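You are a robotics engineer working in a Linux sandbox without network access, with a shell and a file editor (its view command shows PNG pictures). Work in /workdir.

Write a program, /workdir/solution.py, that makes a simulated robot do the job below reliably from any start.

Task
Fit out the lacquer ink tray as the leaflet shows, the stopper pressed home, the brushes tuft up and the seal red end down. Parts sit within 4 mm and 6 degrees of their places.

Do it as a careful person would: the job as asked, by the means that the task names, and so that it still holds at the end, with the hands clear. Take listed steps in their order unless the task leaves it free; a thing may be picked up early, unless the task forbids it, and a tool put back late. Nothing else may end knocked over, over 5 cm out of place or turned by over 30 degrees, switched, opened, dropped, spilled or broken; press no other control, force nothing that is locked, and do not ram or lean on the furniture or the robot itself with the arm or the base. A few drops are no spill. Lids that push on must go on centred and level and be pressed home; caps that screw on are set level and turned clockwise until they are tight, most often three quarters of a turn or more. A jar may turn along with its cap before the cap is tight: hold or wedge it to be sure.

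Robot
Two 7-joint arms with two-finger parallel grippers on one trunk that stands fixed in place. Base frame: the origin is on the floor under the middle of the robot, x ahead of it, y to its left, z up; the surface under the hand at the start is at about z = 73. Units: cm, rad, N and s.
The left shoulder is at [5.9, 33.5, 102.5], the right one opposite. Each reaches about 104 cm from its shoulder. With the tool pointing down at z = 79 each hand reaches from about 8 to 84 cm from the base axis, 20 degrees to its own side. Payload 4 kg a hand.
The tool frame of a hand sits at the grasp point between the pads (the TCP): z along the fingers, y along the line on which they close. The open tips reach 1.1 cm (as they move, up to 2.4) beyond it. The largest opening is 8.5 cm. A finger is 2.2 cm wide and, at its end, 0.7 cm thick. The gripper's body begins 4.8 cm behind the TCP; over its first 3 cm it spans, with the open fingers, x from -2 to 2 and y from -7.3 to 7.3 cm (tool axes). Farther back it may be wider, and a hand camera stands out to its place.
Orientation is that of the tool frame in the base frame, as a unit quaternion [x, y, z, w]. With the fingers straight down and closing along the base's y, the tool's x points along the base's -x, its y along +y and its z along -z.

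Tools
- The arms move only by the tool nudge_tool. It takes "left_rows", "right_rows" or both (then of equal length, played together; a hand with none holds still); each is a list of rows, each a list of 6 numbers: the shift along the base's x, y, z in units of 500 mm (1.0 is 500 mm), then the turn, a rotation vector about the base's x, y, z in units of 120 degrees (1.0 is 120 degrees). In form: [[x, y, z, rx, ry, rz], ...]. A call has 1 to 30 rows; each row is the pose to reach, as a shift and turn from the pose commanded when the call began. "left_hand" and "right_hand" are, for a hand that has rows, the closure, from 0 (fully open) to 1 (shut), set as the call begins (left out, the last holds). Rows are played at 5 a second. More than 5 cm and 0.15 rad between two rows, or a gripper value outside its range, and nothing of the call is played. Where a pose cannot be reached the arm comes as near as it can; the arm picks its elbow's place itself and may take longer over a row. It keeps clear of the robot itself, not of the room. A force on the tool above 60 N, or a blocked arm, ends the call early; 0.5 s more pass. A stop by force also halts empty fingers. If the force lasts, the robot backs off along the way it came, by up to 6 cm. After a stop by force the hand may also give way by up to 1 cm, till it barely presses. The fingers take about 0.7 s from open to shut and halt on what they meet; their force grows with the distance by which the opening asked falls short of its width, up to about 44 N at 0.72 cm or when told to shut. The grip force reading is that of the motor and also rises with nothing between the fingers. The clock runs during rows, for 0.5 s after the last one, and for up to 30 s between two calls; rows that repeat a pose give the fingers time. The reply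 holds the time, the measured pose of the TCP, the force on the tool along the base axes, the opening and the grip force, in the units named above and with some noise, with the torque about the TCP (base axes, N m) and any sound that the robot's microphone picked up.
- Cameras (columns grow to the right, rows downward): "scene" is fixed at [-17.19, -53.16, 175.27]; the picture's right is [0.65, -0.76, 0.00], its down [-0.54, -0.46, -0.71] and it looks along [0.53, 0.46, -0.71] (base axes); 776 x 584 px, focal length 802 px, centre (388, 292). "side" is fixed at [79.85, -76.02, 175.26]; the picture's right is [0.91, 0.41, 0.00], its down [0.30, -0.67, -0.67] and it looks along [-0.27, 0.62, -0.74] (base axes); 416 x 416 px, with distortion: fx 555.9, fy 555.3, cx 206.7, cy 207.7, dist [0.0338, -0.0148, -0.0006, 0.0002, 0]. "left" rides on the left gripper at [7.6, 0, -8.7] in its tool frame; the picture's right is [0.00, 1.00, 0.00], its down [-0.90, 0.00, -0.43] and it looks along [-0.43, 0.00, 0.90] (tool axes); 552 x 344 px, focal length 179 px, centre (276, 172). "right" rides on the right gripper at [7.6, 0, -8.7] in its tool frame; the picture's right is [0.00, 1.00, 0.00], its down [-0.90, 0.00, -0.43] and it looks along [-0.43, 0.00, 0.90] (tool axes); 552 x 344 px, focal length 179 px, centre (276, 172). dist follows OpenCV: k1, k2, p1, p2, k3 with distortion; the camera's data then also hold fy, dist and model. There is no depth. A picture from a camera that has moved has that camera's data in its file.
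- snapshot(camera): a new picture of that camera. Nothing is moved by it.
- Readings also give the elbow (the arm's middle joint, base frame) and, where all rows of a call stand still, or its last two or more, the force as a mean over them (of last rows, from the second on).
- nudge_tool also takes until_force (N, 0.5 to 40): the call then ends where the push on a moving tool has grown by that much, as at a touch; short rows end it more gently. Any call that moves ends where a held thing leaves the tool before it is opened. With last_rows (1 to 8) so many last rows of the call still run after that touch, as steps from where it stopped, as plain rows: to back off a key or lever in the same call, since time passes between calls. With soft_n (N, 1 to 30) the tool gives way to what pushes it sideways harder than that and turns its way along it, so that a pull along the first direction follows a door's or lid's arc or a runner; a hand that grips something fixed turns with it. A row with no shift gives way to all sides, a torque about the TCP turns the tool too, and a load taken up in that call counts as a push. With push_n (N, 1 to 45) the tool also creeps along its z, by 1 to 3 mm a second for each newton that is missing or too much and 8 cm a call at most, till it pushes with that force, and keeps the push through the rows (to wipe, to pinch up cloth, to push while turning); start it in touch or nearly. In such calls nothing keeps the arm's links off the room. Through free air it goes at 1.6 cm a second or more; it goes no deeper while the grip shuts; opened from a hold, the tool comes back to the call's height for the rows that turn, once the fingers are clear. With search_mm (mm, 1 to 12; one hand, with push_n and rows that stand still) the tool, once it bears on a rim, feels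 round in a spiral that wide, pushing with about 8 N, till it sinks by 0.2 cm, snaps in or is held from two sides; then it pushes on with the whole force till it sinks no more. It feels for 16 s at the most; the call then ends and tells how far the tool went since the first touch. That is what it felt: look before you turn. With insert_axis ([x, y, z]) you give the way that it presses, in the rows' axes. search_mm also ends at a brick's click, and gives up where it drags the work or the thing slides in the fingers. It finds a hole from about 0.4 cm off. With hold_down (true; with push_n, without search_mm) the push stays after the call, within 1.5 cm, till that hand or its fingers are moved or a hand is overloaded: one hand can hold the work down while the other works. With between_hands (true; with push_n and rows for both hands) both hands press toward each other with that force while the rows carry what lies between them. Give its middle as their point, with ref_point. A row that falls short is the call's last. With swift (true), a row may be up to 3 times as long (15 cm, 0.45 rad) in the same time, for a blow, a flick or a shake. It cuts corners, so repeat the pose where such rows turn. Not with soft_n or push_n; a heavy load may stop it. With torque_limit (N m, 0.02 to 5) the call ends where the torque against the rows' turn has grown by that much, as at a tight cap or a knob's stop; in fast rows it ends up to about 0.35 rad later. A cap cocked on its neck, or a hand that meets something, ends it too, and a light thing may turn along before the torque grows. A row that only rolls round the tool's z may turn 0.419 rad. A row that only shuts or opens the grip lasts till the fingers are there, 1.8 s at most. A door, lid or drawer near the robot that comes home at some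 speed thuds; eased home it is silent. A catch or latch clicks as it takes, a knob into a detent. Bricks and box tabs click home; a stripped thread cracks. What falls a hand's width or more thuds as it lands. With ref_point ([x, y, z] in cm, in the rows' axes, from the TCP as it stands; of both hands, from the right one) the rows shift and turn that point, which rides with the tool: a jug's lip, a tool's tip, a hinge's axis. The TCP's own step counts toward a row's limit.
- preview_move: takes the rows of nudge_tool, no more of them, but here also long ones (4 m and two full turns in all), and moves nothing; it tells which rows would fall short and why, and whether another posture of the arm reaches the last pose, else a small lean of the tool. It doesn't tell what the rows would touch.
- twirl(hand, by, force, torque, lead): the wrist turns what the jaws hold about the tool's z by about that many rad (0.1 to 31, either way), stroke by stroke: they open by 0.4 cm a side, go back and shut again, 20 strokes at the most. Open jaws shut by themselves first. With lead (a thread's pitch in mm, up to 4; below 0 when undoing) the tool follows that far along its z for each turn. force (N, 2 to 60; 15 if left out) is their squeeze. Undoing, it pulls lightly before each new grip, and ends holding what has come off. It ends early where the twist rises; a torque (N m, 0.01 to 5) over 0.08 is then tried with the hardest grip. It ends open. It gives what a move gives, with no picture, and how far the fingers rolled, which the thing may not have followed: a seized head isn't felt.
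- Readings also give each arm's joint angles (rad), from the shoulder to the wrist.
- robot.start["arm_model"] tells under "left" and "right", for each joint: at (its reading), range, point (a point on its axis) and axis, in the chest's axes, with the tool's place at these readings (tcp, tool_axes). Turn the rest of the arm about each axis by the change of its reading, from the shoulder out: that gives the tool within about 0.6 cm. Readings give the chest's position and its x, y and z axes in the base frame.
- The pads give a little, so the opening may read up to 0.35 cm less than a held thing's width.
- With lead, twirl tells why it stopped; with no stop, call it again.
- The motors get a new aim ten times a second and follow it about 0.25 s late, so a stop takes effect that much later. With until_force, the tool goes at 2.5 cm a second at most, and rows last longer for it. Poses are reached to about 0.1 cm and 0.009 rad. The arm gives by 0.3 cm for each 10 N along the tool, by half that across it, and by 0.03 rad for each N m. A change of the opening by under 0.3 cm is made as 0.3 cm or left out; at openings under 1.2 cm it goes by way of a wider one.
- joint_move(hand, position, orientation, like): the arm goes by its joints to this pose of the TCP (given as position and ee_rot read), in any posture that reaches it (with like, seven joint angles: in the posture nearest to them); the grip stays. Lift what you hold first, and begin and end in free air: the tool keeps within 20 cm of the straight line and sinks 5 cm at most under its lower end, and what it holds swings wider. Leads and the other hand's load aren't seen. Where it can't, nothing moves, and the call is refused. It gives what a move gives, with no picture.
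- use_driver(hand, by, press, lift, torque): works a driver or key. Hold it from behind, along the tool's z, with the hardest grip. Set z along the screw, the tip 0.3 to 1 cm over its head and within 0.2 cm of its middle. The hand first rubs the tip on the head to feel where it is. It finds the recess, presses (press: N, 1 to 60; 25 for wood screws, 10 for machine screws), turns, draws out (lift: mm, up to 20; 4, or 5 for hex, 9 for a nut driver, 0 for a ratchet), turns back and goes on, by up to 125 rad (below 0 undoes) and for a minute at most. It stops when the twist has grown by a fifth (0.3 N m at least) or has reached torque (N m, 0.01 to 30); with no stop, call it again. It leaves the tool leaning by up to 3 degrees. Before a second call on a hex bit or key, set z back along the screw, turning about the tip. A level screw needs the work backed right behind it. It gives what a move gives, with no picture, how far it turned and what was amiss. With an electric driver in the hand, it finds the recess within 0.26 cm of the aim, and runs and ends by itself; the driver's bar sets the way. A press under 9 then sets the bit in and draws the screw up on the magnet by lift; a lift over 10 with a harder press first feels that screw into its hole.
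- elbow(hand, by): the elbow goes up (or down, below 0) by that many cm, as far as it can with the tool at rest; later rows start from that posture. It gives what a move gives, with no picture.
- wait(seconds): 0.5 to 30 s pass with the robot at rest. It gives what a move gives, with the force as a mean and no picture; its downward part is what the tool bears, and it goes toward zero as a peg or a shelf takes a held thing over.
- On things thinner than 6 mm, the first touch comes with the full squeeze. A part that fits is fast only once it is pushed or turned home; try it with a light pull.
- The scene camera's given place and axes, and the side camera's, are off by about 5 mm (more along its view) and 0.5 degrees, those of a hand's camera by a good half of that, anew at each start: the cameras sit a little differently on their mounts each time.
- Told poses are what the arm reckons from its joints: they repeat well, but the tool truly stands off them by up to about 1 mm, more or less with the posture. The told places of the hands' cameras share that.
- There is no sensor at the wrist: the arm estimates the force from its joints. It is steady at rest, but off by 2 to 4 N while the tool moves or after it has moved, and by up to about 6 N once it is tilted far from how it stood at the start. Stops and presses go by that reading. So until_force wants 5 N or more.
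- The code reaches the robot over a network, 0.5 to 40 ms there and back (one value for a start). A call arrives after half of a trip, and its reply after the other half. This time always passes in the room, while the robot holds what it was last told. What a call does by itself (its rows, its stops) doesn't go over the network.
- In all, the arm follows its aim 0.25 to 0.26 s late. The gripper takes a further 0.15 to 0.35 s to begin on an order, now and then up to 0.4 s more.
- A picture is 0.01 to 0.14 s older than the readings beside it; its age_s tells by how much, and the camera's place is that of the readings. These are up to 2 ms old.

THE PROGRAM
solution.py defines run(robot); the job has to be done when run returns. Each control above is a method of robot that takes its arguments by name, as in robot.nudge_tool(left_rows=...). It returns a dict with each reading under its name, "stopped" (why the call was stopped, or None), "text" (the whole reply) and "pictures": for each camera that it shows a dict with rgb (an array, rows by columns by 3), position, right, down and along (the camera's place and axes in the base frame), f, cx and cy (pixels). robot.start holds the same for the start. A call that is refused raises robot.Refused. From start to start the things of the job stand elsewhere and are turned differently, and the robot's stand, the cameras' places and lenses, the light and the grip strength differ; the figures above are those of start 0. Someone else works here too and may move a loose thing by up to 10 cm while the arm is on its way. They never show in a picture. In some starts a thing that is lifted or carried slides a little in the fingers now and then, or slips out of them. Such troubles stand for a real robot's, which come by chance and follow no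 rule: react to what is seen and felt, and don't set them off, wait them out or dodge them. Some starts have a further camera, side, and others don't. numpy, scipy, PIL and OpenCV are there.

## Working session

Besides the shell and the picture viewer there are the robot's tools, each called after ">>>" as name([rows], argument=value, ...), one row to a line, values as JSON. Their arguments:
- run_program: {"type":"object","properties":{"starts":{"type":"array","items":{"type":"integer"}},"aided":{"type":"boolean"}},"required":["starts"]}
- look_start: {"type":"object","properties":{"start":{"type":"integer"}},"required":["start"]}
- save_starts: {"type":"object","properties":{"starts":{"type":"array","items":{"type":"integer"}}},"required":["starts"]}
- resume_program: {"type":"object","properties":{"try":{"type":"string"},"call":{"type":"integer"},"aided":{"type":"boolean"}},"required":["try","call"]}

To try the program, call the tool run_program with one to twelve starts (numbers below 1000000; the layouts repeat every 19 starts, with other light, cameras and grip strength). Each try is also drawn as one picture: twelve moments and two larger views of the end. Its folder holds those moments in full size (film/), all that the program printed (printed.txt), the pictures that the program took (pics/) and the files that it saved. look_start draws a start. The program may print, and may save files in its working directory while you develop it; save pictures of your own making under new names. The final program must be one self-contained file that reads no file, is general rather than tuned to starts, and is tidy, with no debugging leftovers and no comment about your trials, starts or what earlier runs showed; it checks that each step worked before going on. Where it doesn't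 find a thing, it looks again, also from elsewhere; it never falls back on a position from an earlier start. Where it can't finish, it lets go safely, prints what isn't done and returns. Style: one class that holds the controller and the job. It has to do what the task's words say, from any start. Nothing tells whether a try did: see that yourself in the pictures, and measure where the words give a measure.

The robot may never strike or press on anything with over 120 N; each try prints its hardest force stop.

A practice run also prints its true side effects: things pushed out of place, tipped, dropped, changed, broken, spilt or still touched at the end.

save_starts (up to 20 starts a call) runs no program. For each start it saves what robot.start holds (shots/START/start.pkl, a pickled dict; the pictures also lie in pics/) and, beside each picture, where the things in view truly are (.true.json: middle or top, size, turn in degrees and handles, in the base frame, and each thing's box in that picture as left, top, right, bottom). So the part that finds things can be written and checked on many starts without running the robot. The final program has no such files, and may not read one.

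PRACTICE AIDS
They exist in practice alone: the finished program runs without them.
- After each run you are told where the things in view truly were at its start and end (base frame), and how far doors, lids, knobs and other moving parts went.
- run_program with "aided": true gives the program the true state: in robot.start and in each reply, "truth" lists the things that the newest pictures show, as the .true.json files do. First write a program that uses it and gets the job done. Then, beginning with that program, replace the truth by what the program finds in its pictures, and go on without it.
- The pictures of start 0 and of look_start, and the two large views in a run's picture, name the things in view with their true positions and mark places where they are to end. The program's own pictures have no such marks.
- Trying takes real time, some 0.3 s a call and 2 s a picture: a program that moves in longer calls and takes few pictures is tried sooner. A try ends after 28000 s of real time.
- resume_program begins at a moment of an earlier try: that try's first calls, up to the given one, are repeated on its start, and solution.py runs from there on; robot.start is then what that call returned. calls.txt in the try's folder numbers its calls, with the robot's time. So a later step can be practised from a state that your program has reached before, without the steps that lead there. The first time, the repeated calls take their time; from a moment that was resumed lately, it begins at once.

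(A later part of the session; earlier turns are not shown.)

View /workdir/v/m0.png

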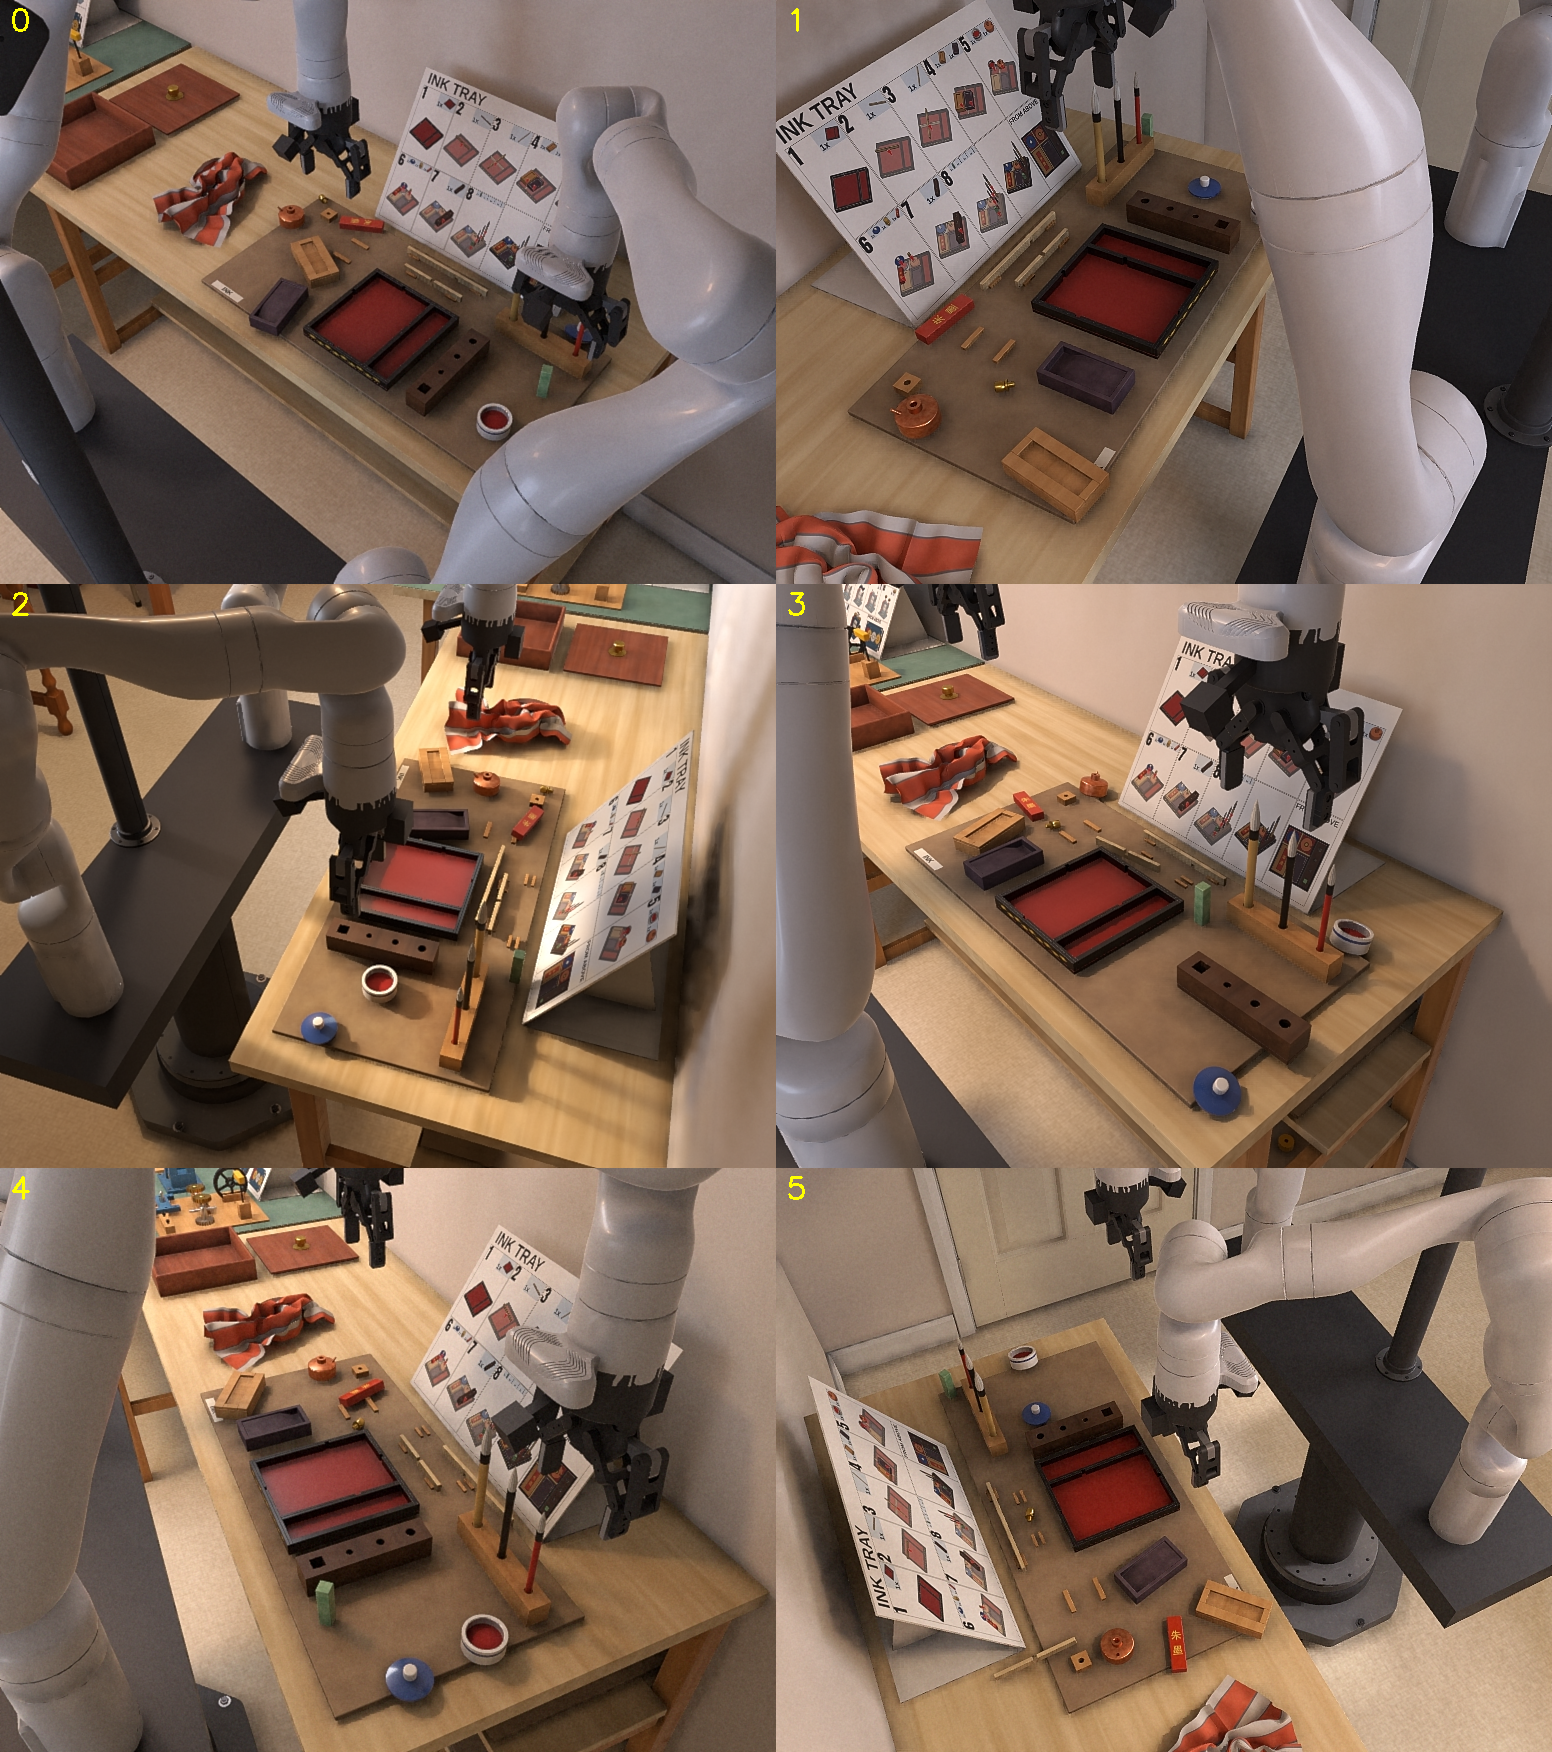

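View /workdir/v/m1.png

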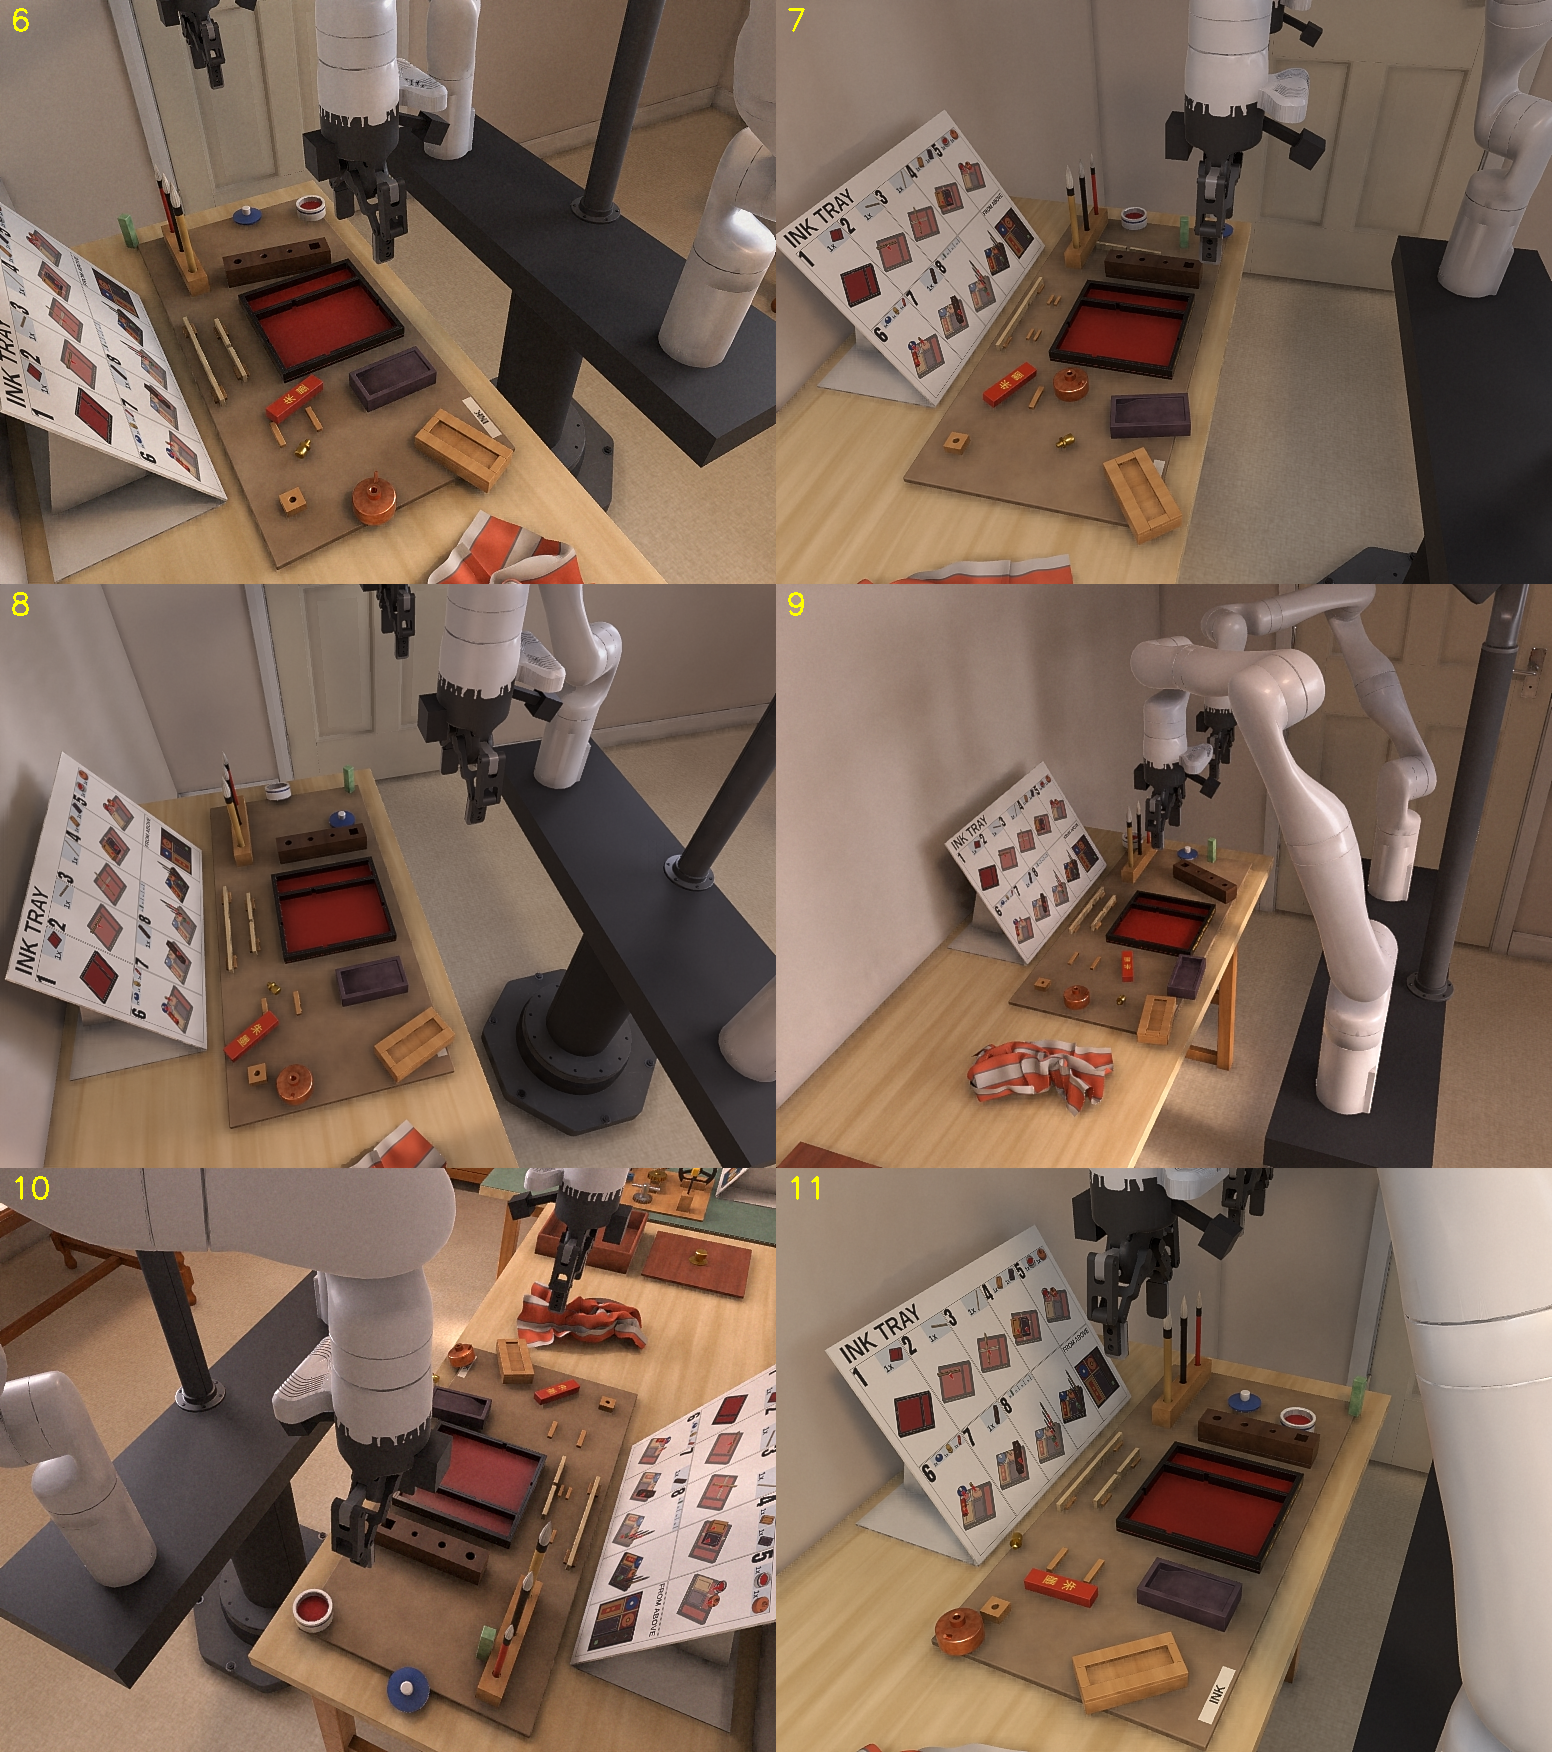

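View /workdir/v/m2.png

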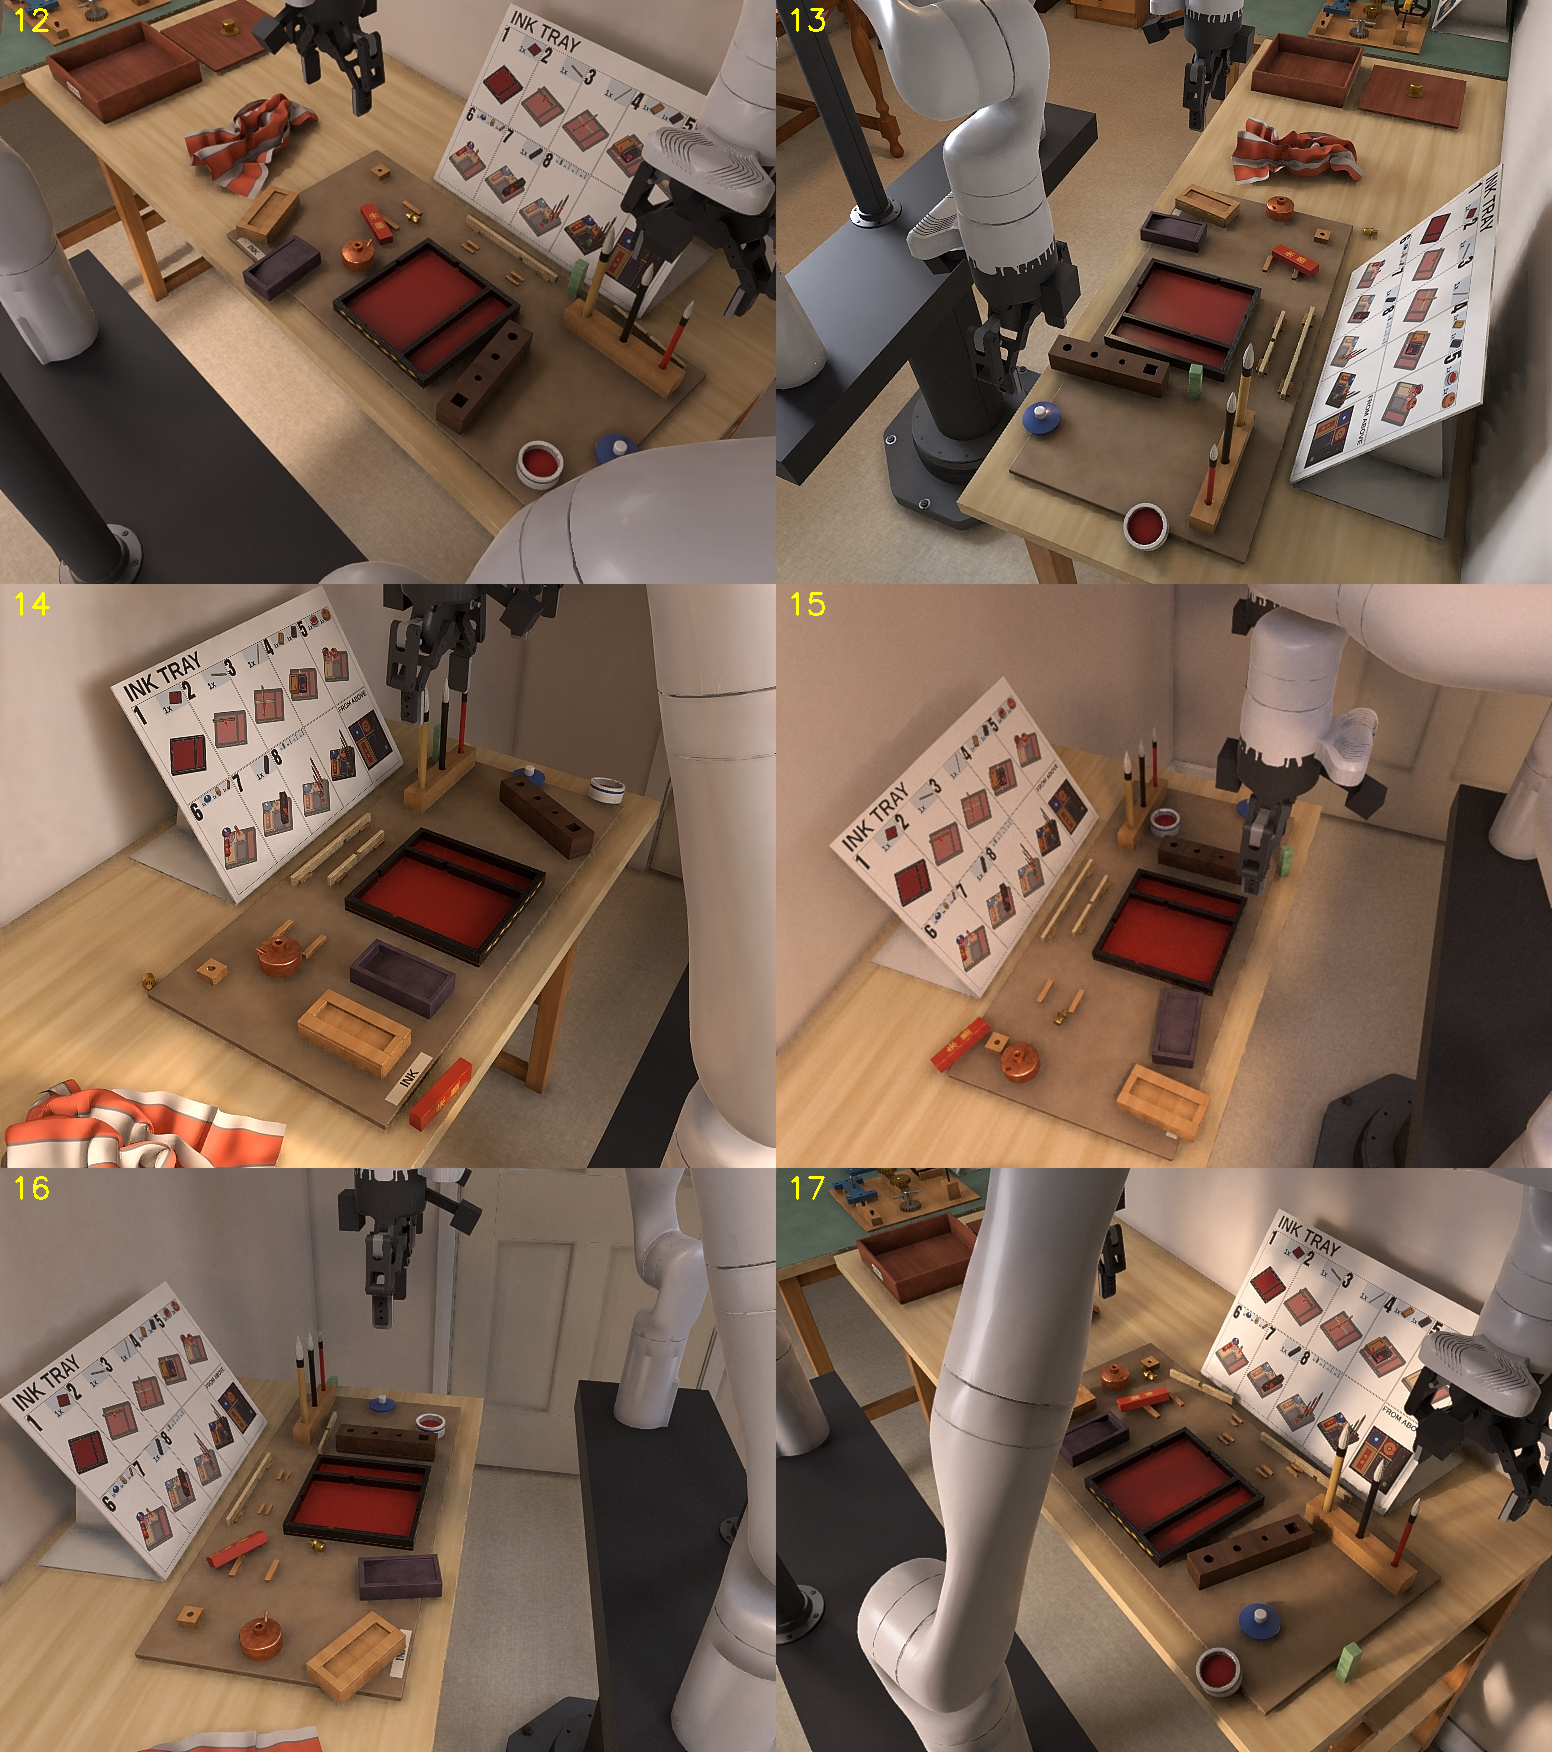

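```bash
cd /workdir; python3 -c "
import pickle,numpy as np
np.set_printoptions(precision=2,suppress=True,linewidth=200)
for s in range(19):
    d=pickle.load(open(f'shots/{s}/start.pkl','rb'))
    print(s,d['left_position'],d['left_ee_rot'],d['right_position'],d['right_ee_rot'],d['chest position'])
    for k,v in d['pictures'].items(): print('    ',k,v['position'],v['f'],v['cx'],v['cy'],v['rgb'].shape,v.get('dist'),v.get('model'))
"
```

```text
0 [51.46, 17.52, 100.6] [-0.001, 1.0, 0.0, 0.0] [47.63, -26.19, 100.43] [0.0, 1.0, 0.0, 0.0] [-0.01, 0.0, 102.48]
     scene [-17.19 -53.16 175.27] 802.3 388.0 292.0 (584, 776, 3) None None
     right [ 39.93 -26.23 109.06] 179.0 276.0 172.0 (344, 552, 3) None None
     left [ 43.88  17.56 109.31] 179.0 276.0 172.0 (344, 552, 3) None None
     side [ 79.85 -76.02 175.26] 555.9 206.7 207.7 (416, 416, 3) [ 0.03 -0.01 -0.    0.    0.  ] radial
1 [44.7, 10.59, 108.42] [0.0, 1.0, 0.0, 0.0] [49.65, -22.17, 106.43] [0.001, 1.0, 0.0, 0.003] [0.01, 0.0, 102.49]
     scene [  7.32  64.93 145.15] 752.2 388.0 292.0 (584, 776, 3) None None
     right [ 41.93 -22.21 115.05] 179.0 276.0 172.0 (344, 552, 3) None None
     left [ 37.1   10.62 117.12] 179.0 276.0 172.0 (344, 552, 3) None None
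     side [ 70.26 -60.76 145.31] 378.3 206.7 207.7 (416, 416, 3) [ 0.03 -0.01 -0.    0.    0.  ] radial
2 [50.85, 18.97, 101.53] [0.0, 1.0, 0.0, 0.0] [47.41, -26.68, 105.18] [0.001, 1.0, 0.0, 0.0] [0.01, 0.02, 102.48]
     scene [ 69.04 -85.5  172.18] 802.3 388.0 292.0 (584, 776, 3) None None
     right [ 39.76 -26.6  113.84] 179.0 276.0 172.0 (344, 552, 3) None None
     left [ 43.19  18.91 110.22] 179.0 276.0 172.0 (344, 552, 3) None None
     side [  5.96   5.59 208.84] 555.9 206.7 207.7 (416, 416, 3) [ 0.03 -0.01 -0.    0.    0.  ] radial
3 [45.25, 8.09, 106.69] [0.0, 1.0, 0.0, 0.0] [43.42, -45.2, 106.57] [0.0, 1.0, 0.0, 0.001] [0.01, -0.01, 102.47]
     scene [  1.55 -78.28 135.9 ] 709.1 388.0 292.0 (584, 776, 3) None None
     right [ 35.7  -45.24 115.22] 179.0 276.0 172.0 (344, 552, 3) None None
     left [ 37.7    8.11 115.38] 179.0 276.0 172.0 (344, 552, 3) None None
     side [ -29.25 -122.09  190.84] 555.9 206.7 207.7 (416, 416, 3) [ 0.03 -0.01 -0.    0.    0.  ] radial
4 [53.62, 8.57, 101.94] [0.0, 1.0, 0.0, 0.0] [52.73, -43.61, 99.2] [0.0, 1.0, 0.0, 0.001] [-0.0, 0.02, 102.48]
     scene [ 18.99 -77.9  140.26] 682.9 388.0 292.0 (584, 776, 3) None None
     right [ 45.04 -43.65 107.85] 179.0 276.0 172.0 (344, 552, 3) None None
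     left [ 46.07   8.58 110.62] 179.0 276.0 172.0 (344, 552, 3) None None
     side [ 26.63  61.36 140.27] 426.2 206.7 207.7 (416, 416, 3) [ 0.03 -0.01 -0.    0.    0.  ] radial
5 [50.76, 19.62, 103.06] [0.0, 1.0, -0.001, 0.001] [42.91, -16.24, 106.0] [0.0, 1.0, 0.001, -0.001] [-0.01, 0.0, 102.5]
     scene [ 79.9   74.63 188.03] 802.3 388.0 292.0 (584, 776, 3) None None
     right [ 35.34 -16.19 114.66] 179.0 276.0 172.0 (344, 552, 3) None None
     left [ 43.05  19.57 111.7 ] 179.0 276.0 172.0 (344, 552, 3) None None
     side [ 22.87 -82.2  178.85] 555.9 206.7 207.7 (416, 416, 3) [ 0.03 -0.01 -0.    0.    0.  ] radial
6 [51.16, 18.35, 101.04] [-0.001, 1.0, 0.001, 0.001] [52.5, -34.33, 99.85] [0.0, 1.0, 0.001, 0.001] [0.01, -0.0, 102.49]
     scene [ 76.6   70.87 142.57] 653.4 388.0 292.0 (584, 776, 3) None None
     right [ 44.91 -34.38 108.49] 179.0 276.0 172.0 (344, 552, 3) None None
     left [ 43.46  18.37 109.74] 179.0 276.0 172.0 (344, 552, 3) None None
     side [ 29.88 -16.52 180.43] 374.5 206.7 207.7 (416, 416, 3) [ 0.03 -0.01 -0.    0.    0.  ] radial
7 [45.37, 7.53, 104.42] [0.0, 1.0, 0.0, 0.001] [46.29, -34.98, 103.67] [0.0, 1.0, 0.0, 0.001] [0.01, 0.01, 102.49]
     scene [ 38.93  62.88 138.87] 612.6 388.0 292.0 (584, 776, 3) None None
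     right [ 38.7  -34.93 112.29] 179.0 276.0 172.0 (344, 552, 3) None None
     left [ 37.69   7.49 113.09] 179.0 276.0 172.0 (344, 552, 3) None None
     side [ 69.83 -79.38 138.86] 435.6 206.7 207.7 (416, 416, 3) [ 0.03 -0.01 -0.    0.    0.  ] radial
8 [45.52, 6.46, 110.12] [0.0, 1.0, 0.0, 0.0] [43.38, -32.74, 109.67] [0.002, 1.0, 0.0, 0.0] [0.01, 0.02, 102.49]
     scene [ 65.81  53.38 152.09] 553.6 388.0 292.0 (584, 776, 3) None None
     right [ 35.79 -32.74 118.31] 179.0 276.0 172.0 (344, 552, 3) None None
     left [ 37.86   6.5  118.81] 179.0 276.0 172.0 (344, 552, 3) None None
     side [ 22.64 -64.26 152.1 ] 508.0 206.7 207.7 (416, 416, 3) [ 0.03 -0.01 -0.    0.    0.  ] radial
9 [44.22, 12.32, 106.68] [0.001, 1.0, -0.001, 0.0] [46.02, -28.9, 101.68] [0.0, 1.0, 0.0, 0.0] [-0.01, 0.0, 102.49]
     scene [  1.1  132.02 175.62] 802.3 388.0 292.0 (584, 776, 3) None None
     right [ 38.46 -28.91 110.34] 179.0 276.0 172.0 (344, 552, 3) None None
     left [ 36.54  12.34 115.37] 179.0 276.0 172.0 (344, 552, 3) None None
     side [ 80.36  65.93 137.88] 348.7 206.7 207.7 (416, 416, 3) [ 0.03 -0.01 -0.    0.    0.  ] radial
10 [51.2, 18.21, 101.69] [0.0, 1.0, 0.0, 0.0] [46.18, -28.68, 102.61] [0.0, 1.0, 0.0, 0.0] [0.0, 0.02, 102.48]
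     scene [ 61.67 -59.4  149.76] 606.0 388.0 292.0 (584, 776, 3) None None
     right [ 38.51 -28.6  111.26] 179.0 276.0 172.0 (344, 552, 3) None None
     left [ 43.59  18.13 110.38] 179.0 276.0 172.0 (344, 552, 3) None None
     side [-44.04  90.43 199.35] 555.9 206.7 207.7 (416, 416, 3) [ 0.03 -0.01 -0.    0.    0.  ] radial
11 [44.9, 9.86, 105.16] [0.0, 1.0, 0.001, -0.001] [48.36, -32.82, 101.84] [0.001, 1.0, -0.001, 0.001] [-0.01, 0.0, 102.46]
     scene [ 14.66  70.25 139.22] 762.4 388.0 292.0 (584, 776, 3) None None
     right [ 40.76 -32.75 110.5 ] 179.0 276.0 172.0 (344, 552, 3) None None
     left [ 37.26   9.76 113.85] 179.0 276.0 172.0 (344, 552, 3) None None
     side [ 60.68 -77.5  186.17] 555.9 206.7 207.7 (416, 416, 3) [ 0.03 -0.01 -0.    0.    0.  ] radial
12 [43.24, 15.77, 105.1] [0.0, 1.0, 0.0, 0.001] [45.56, -29.63, 107.03] [0.0, 1.0, 0.0, 0.001] [0.01, 0.01, 102.48]
     scene [ -2.75 -43.51 152.92] 726.1 388.0 292.0 (584, 776, 3) None None
     right [ 37.93 -29.57 115.69] 179.0 276.0 172.0 (344, 552, 3) None None
     left [ 35.6   15.71 113.77] 179.0 276.0 172.0 (344, 552, 3) None None
     side [-16.75 130.01 174.68] 555.9 206.7 207.7 (416, 416, 3) [ 0.03 -0.01 -0.    0.    0.  ] radial
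13 [52.78, 12.88, 101.82] [0.0, 1.0, 0.0, 0.0] [51.16, -34.71, 100.18] [0.001, 1.0, 0.001, 0.0] [-0.01, -0.01, 102.47]
     scene [ 79.01 -70.07 152.52] 670.8 388.0 292.0 (584, 776, 3) None None
     right [ 43.45 -34.68 108.81] 179.0 276.0 172.0 (344, 552, 3) None None
     left [ 45.21  12.87 110.52] 179.0 276.0 172.0 (344, 552, 3) None None
     side [ 26.68  61.27 152.51] 489.8 206.7 207.7 (416, 416, 3) [ 0.03 -0.01 -0.    0.    0.  ] radial
14 [45.1, 8.86, 104.81] [0.0, 1.0, 0.0, 0.0] [48.93, -23.62, 101.74] [0.001, 1.0, 0.0, 0.001] [0.01, -0.0, 102.47]
     scene [  9.48  73.37 139.98] 802.3 388.0 292.0 (584, 776, 3) None None
     right [ 41.31 -23.53 110.38] 179.0 276.0 172.0 (344, 552, 3) None None
     left [ 37.43   8.78 113.5 ] 179.0 276.0 172.0 (344, 552, 3) None None
     side [ 70.58  73.77 139.97] 415.0 206.7 207.7 (416, 416, 3) [ 0.03 -0.01 -0.    0.    0.  ] radial
15 [41.46, 19.78, 108.26] [0.0, 1.0, 0.0, 0.0] [51.04, -18.67, 103.44] [0.0, 1.0, 0.0, 0.0] [0.01, -0.0, 102.48]
     scene [ 33.63  69.15 157.49] 669.6 388.0 292.0 (584, 776, 3) None None
     right [ 43.45 -18.7  112.1 ] 179.0 276.0 172.0 (344, 552, 3) None None
     left [ 33.8   19.85 116.97] 179.0 276.0 172.0 (344, 552, 3) None None
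     side [ 69.54 -63.14 149.64] 486.5 206.7 207.7 (416, 416, 3) [ 0.03 -0.01 -0.    0.    0.  ] radial
16 [45.3, 8.22, 108.5] [-0.002, 1.0, 0.0, -0.001] [49.92, -37.89, 104.1] [0.0, 1.0, 0.0, 0.0] [-0.0, 0.0, 102.47]
     scene [ 31.61  78.18 135.16] 651.1 388.0 292.0 (584, 776, 3) None None
     right [ 42.26 -37.97 112.76] 179.0 276.0 172.0 (344, 552, 3) None None
     left [ 37.74   8.26 117.18] 179.0 276.0 172.0 (344, 552, 3) None None
     side [ 63.65  81.72 185.8 ] 555.9 206.7 207.7 (416, 416, 3) [ 0.03 -0.01 -0.    0.    0.  ] radial
17 [45.63, 5.71, 102.13] [0.0, 1.0, 0.0, 0.0] [50.69, -49.8, 105.86] [-0.002, 1.0, -0.003, -0.001] [-0.01, 0.01, 102.46]
     scene [  2.44 -69.47 153.25] 719.7 388.0 292.0 (584, 776, 3) None None
     right [ 43.18 -49.75 114.53] 179.0 276.0 172.0 (344, 552, 3) None None
     left [ 37.9    5.69 110.81] 179.0 276.0 172.0 (344, 552, 3) None None
     side [ 73.41  36.2  153.22] 385.2 206.7 207.7 (416, 416, 3) [ 0.03 -0.01 -0.    0.    0.  ] radial
18 [44.57, 11.5, 109.91] [-0.002, 1.0, 0.0, 0.0] [44.93, -30.63, 107.06] [0.001, 1.0, 0.001, 0.001] [0.03, -0.0, 102.48]
     scene [ 59.17  52.11 161.27] 587.0 388.0 292.0 (584, 776, 3) None None
     right [ 37.3  -30.7  115.67] 179.0 276.0 172.0 (344, 552, 3) None None
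     left [ 36.91  11.54 118.6 ] 179.0 276.0 172.0 (344, 552, 3) None None
     side [ 37.36 -11.81 175.86] 359.1 206.7 207.7 (416, 416, 3) [ 0.03 -0.01 -0.    0.    0.  ] radial
```

>>> look_start(start=1)

```text
t: 0.0
left_position: [44.7, 10.59, 108.42]
left_ee_rot: [0.0, 1.0, 0.0, 0.0]
left_force: [0.0, 0.0, 0.0]
left_ft_torque: [-0.02, 0.01, 0.01]
left_finger_gap: 8.51
left_finger_force: 0.0
left_joint angles: [0.215, 0.365, -0.464, 1.326, 0.161, 1.489, 2.477]
left_elbow: [20.49, 30.5, 141.91]
right_position: [49.65, -22.17, 106.43]
right_ee_rot: [0.001, 1.0, 0.0, 0.003]
right_force: [-0.1, 0.0, 0.0]
right_ft_torque: [0.04, 0.01, 0.01]
right_finger_gap: 8.51
right_finger_force: 0.1
right_joint angles: [-0.401, 0.545, -1.108, 1.368, 0.485, 1.513, 2.471]
right_elbow: [25.19, -42.1, 138.78]
chest position: [0.01, 0.0, 102.49]
chest axes: [[1.0, 0.0, 0.0], [0.0, 1.0, 0.0], [0.0, 0.0, 1.0]]
pictures: runs/002_start1/pics/000_scene.png, runs/002_start1/pics/000_right.png, runs/002_start1/pics/000_left.png, runs/002_start1/pics/000_side.png
```

```bash
cd /workdir; cat > solution.py <<'EOF'
import numpy as np, pickle, cv2
from scipy.spatial.transform import Rotation as Rot

def down(yaw, pitch=0.0):
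    base = Rot.from_matrix(np.diag([-1.,1,-1]))
    return Rot.from_euler('z',yaw,degrees=True)*Rot.from_euler('y',-pitch,degrees=True)*base

class B:
    def __init__(s, robot):
        s.r=robot; s.last=robot.start
        s.cmd={h:(np.array(s.last[h+'_position'],float),Rot.from_quat(s.last[h+'_ee_rot'])) for h in('left','right')}
        s.n=0
    def go(s,h,p,R=None,**kw):
        p0,R0=s.cmd[h]; p=np.array(p,float); R=R0 if R is None else R
        rv=(R*R0.inv()).as_rotvec()
        n=int(max(1,np.ceil(np.linalg.norm(p-p0)/4),np.ceil(np.linalg.norm(rv)/0.14)))
        rows=[[*((p-p0)*k/n/50),*(rv*k/n/np.radians(120))] for k in range(1,n+1)]
        rows+= [rows[-1]]*2
        s.last=s.r.nudge_tool(**{h+'_rows':[[float(v) for v in r] for r in rows]},**kw)
        s.cmd[h]=(p,R)
        print(h,p,s.last[h+'_position'],s.last['stopped'],list(s.last['pictures'].keys()) if s.last.get('pictures') else None)
        return s.last
    def snap(s,cam,name):
        r=s.r.snapshot(camera=cam)
        pic=r['pictures'][cam]
        cv2.imwrite(name+'.png',pic['rgb'][:,:,::-1])
        pickle.dump(r,open(name+'.pkl','wb'))
        return r

def run(robot):
    b=B(robot)
    print(dir(robot))
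    r=b.go('right',[40,-40,106]); print(r['text']); print(r.keys())
    # leaflet: bottom edge about x=68.5 for board at 50, y -19..23
    b.go('left',[50,10,108],down(0,25))
    b.snap('left','l_all')
    i=0
    for (x,z) in ((69,98),(63,87.5)):
        for y in (18,10,2,-6,-14):
            if z<90 and y<-7: continue
            b.go('left',[x,y,z],down(0,30))
            r=b.snap('left',f'l_{i}'); i+=1
    print(r['text']); print(r.keys())
EOF
```

```text
(no output)
```

View /workdir/runs/002_start1/pics/000_scene.png

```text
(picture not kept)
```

```bash
cd /workdir; cat shots/4/pics/000_side.true.json | tr '}' '\n' | grep -i leaf; cat shots/4/pics/000_scene.true.json | tr '}' '\n' | grep -i leaf;  python3 -c "
import cv2
im=cv2.imread('shots/1/pics/000_scene.png')
cv2.imwrite('v/a.png',cv2.resize(im[0:340,0:340],None,fx=4,fy=4,interpolation=cv2.INTER_CUBIC))
"
```

```text
, {"name": "ink tray leaflet", "centre": [73.0, -7.7, 86.3], "size": [42.0, 19.3, 26.5], "yaw": -91.0, "tilt": 0, "foot_top_z": [73.0, 99.5], "box": [7, 85, 184, 292]
, {"name": "ink tray leaflet", "centre": [73.0, -7.7, 86.3], "size": [42.0, 19.3, 26.5], "yaw": -91.0, "tilt": 0, "foot_top_z": [73.0, 99.5], "box": [410, 57, 684, 377]
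```

View /workdir/v/a.png

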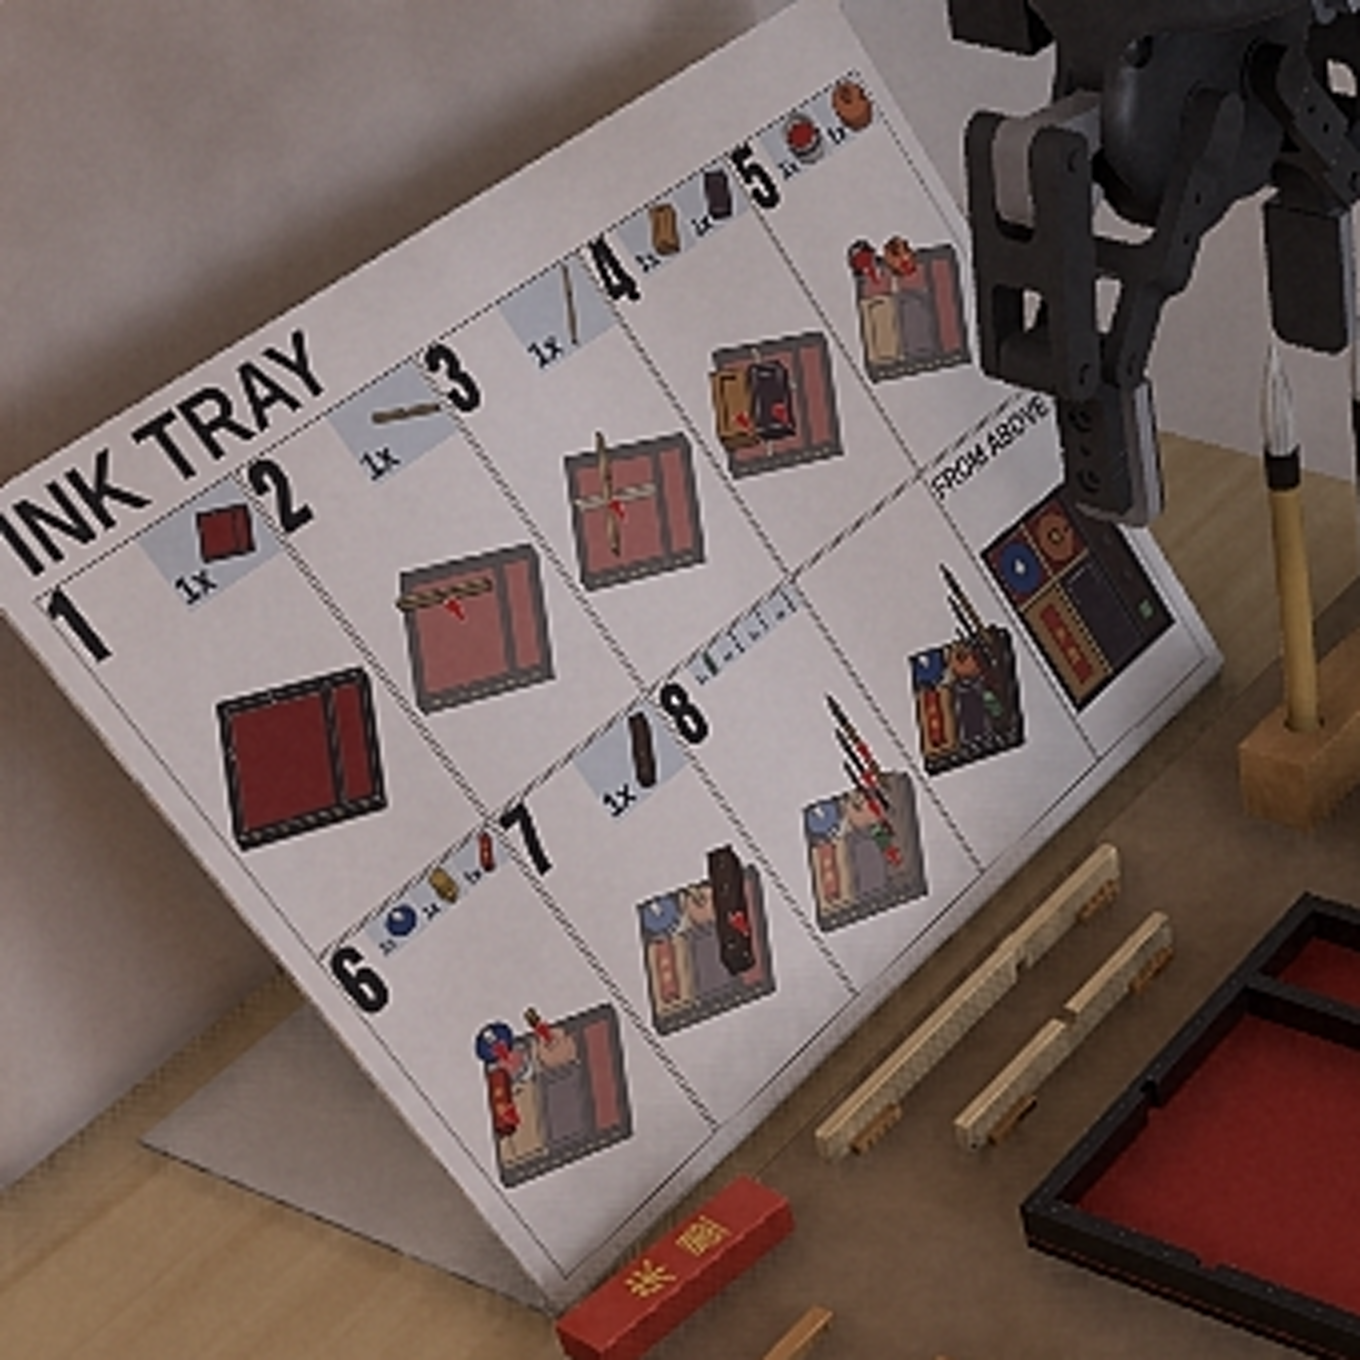

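```bash
cd /workdir; python3 - <<'EOF'
s=open('solution.py').read()
i=s.index('def run(')
s=s[:i]+'''def run(robot):
    b=B(robot)
    print(dir(robot))
    r=b.go('right',[40,-45,108]); print(r['text']); print(r.keys())
    b.go('left',[58,5,104],down(0,25))
    b.snap('left','l_all')
    i=0
    for y in (-12,-6,2,10,18):
        b.go('left',[77,y,97],down(0,30))
        r=b.snap('left',f'l_{i}'); i+=1
    for y in (18,10,2,-5):
        b.go('left',[69,y,85.5],down(0,30))
        r=b.snap('left',f'l_{i}'); i+=1
    b.go('left',[70,-5,86],down(-35,30))
    r=b.snap('left',f'l_{i}'); i+=1
    b.go('left',[60,5,100],down(0,0))
    for p in ([52,2,90],[52,2,81],[46,2,81],[62,2,82],[66,2,82],[66,19,82],[58,28,82],[53,24,78],[46,19,82],[42,31,82]):
        b.go('left',p,down(0,0))
        r=b.snap('left',f'l_{i}'); i+=1
    b.go('left',[45,30,100],down(0,0))
    b.go('right',[46,-20,100],down(0,0))
    for p in ([49,-13,83],[47,-24,82],[39,-22,82],[48,-24,100],[60,-21,100]):
        b.go('right',p,down(0,0))
        r=b.snap('right',f'l_{i}'); i+=1
    print(r['text']); print(r.keys())
'''
open('solution.py','w').write(s)
EOF
```

```text
(no output)
```

>>> run_program(starts=[1], aided=true)

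```text
start 1: the program ran to its end; ended at 52 s after 56 calls; force stops 0; side effects: none; picture: runs/003_start1/film.png
truly, at the start (base frame, cm): short divider middle [60.0, 2.0, 74.6], turned -90.0 degrees; long divider middle [64.0, 2.0, 74.6], turned -90.0 degrees; purple inkstone middle [42.5, 18.5, 75.1], turned -90.0 degrees; ink stick rest middle [38.4, 31.5, 75.1], turned 82.0 degrees; vermilion ink stick middle [64.6, 18.1, 74.6], turned -7.0 degrees; copper water dropper middle [57.0, 32.4, 75.6], turned 42.0 degrees; seal paste pot middle [34.9, -21.8, 75.1], turned 76.0 degrees; blue porcelain lid middle [46.3, -23.5, 75.2], turned 115.0 degrees; walnut brush stand middle [45.0, -13.0, 75.7], turned -90.0 degrees; bamboo writing brush middle [60.0, -15.0, 83.8], turned -90.0 degrees; black writing brush middle [60.0, -21.0, 83.0], turned -90.0 degrees; red writing brush middle [60.0, -27.0, 82.1], turned -90.0 degrees; green stone seal middle [60.4, -30.7, 77.0], turned 11.0 degrees; brass stopper middle [50.9, 23.8, 74.6], turned 105.0 degrees; lacquer ink tray middle [46.0, 2.0, 74.9], turned -90.0 degrees; ink kit board middle [50.0, 2.0, 75.0], turned -90.0 degrees
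truly, at the end (base frame, cm): short divider middle [60.0, 2.0, 74.6], turned -90.0 degrees; long divider middle [64.0, 2.0, 74.6], turned -90.0 degrees; purple inkstone middle [42.5, 18.5, 75.1], turned -90.0 degrees; ink stick rest middle [38.4, 31.5, 75.1], turned 82.0 degrees; vermilion ink stick middle [64.6, 18.1, 74.6], turned -7.0 degrees; copper water dropper middle [57.0, 32.4, 75.6], turned 42.0 degrees; seal paste pot middle [34.9, -21.8, 75.1], turned 76.0 degrees; blue porcelain lid middle [46.3, -23.5, 75.2], turned 115.0 degrees; walnut brush stand middle [45.0, -13.0, 75.7], turned -90.0 degrees; bamboo writing brush middle [60.0, -15.0, 83.8], turned -90.0 degrees; black writing brush middle [60.0, -21.0, 83.0], turned -90.0 degrees; red writing brush middle [60.0, -27.0, 82.1], turned -90.0 degrees; green stone seal middle [60.4, -30.7, 77.0], turned 11.0 degrees; brass stopper middle [50.9, 23.8, 74.6], turned 105.0 degrees; ink tray leaflet middle [77.6, -0.5, 86.3], turned -90.0 degrees; striped cloth middle [51.5, 51.3, 75.7], its own corners [[61.4, 56.1, 74.8], [64.6, 51.6, 74.4], [42.5, 39.5, 73.0], [41.9, 56.4, 73.0]], 29% lying open
[0.001, 1.0, 0.0, 0.001]
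right_force: [1.3, 0.0, 0.9]
right_mean force: [0.98, -0.5, 0.95]
right_ft_torque: [-0.07, -0.06, -0.05]
right_finger_gap: 8.51
right_finger_force: 0.1
right_joint angles: [-1.339, 0.531, -1.58, 1.595, 0.531, 1.553, 2.889]
right_elbow: [9.6, -53.4, 139.12]
right joints allow a turn about the tool's z of: [6.283, -0.698]
chest position: [0.01, 0.0, 102.49]
chest axes: [[1.0, 0.0, 0.0], [0.0, 1.0, 0.0], [0.0, 0.0, 1.0]]
dict_keys(['stopped', 'text', 't', 'left_position', 'left_ee_rot', 'left_force', 'left_mean force', 'left_ft_torque', 'left_finger_gap', 'left_finger_force', 'left_joint angles', 'left_elbow', 'right_position', 'right_ee_rot', 'right_force', 'right_mean force', 'right_ft_torque', 'right_finger_gap', 'right_finger_force', 'right_joint angles', 'right_elbow', "right joints allow a turn about the tool's z of", 'chest position', 'chest axes', 'truth', 'pictures'])
left [ 58.   5. 104.] [58.04, 4.96, 104.04] None None
left [ 77. -12.  97.] [76.15, -11.29, 97.17] None None
left [77. -6. 97.] [76.18, -5.31, 97.16] None None
left [77.  2. 97.] [76.11, 2.72, 97.26] None None
left [77. 10. 97.] [76.13, 10.71, 97.18] None None
left [77. 18. 97.] [76.11, 18.69, 97.2] None None
left [69.  18.  85.5] [68.16, 18.75, 85.73] None None
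left [69.  10.  85.5] [68.17, 10.69, 85.7] None None
left [69.   2.  85.5] [68.14, 2.7, 85.65] None None
left [69.  -5.  85.5] [68.14, -4.33, 85.67] None None
left [70. -5. 86.] [69.17, -4.24, 86.19] None None
left [ 60.   5. 100.] [59.13, 5.71, 100.16] None None
left [52.  2. 90.] [51.17, 2.72, 90.21] None None
left [52.  2. 81.] [51.19, 2.71, 81.2] None None
left [46.  2. 81.] [45.17, 2.69, 81.21] None None
left [62.  2. 82.] [61.15, 2.75, 82.2] None None
left [66.  2. 82.] [65.14, 2.74, 82.14] None None
left [66. 19. 82.] [65.15, 19.71, 82.19] None None
left [58. 28. 82.] [57.12, 28.69, 82.19] None None
left [53. 24. 78.] [52.21, 24.72, 78.18] None None
left [46. 19. 82.] [45.16, 19.74, 82.22] None None
left [42. 31. 82.] [41.17, 31.7, 82.19] None None
left [ 45.  30. 100.] [44.17, 30.74, 100.23] None None
right [ 46. -20. 100.] [46.0, -19.9, 100.01] None None
right [ 49. -13.  83.] [48.96, -12.98, 82.97] None None
right [ 47. -24.  82.] [46.94, -23.97, 82.04] None None
right [ 39. -22.  82.] [39.02, -22.0, 82.02] None None
right [ 48. -24. 100.] [47.97, -23.97, 100.02] None None
right [ 60. -21. 100.] [60.02, -21.01, 100.0] None None
taken
dict_keys(['stopped', 'text', 'taken', 'truth', 'pictures'])
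```

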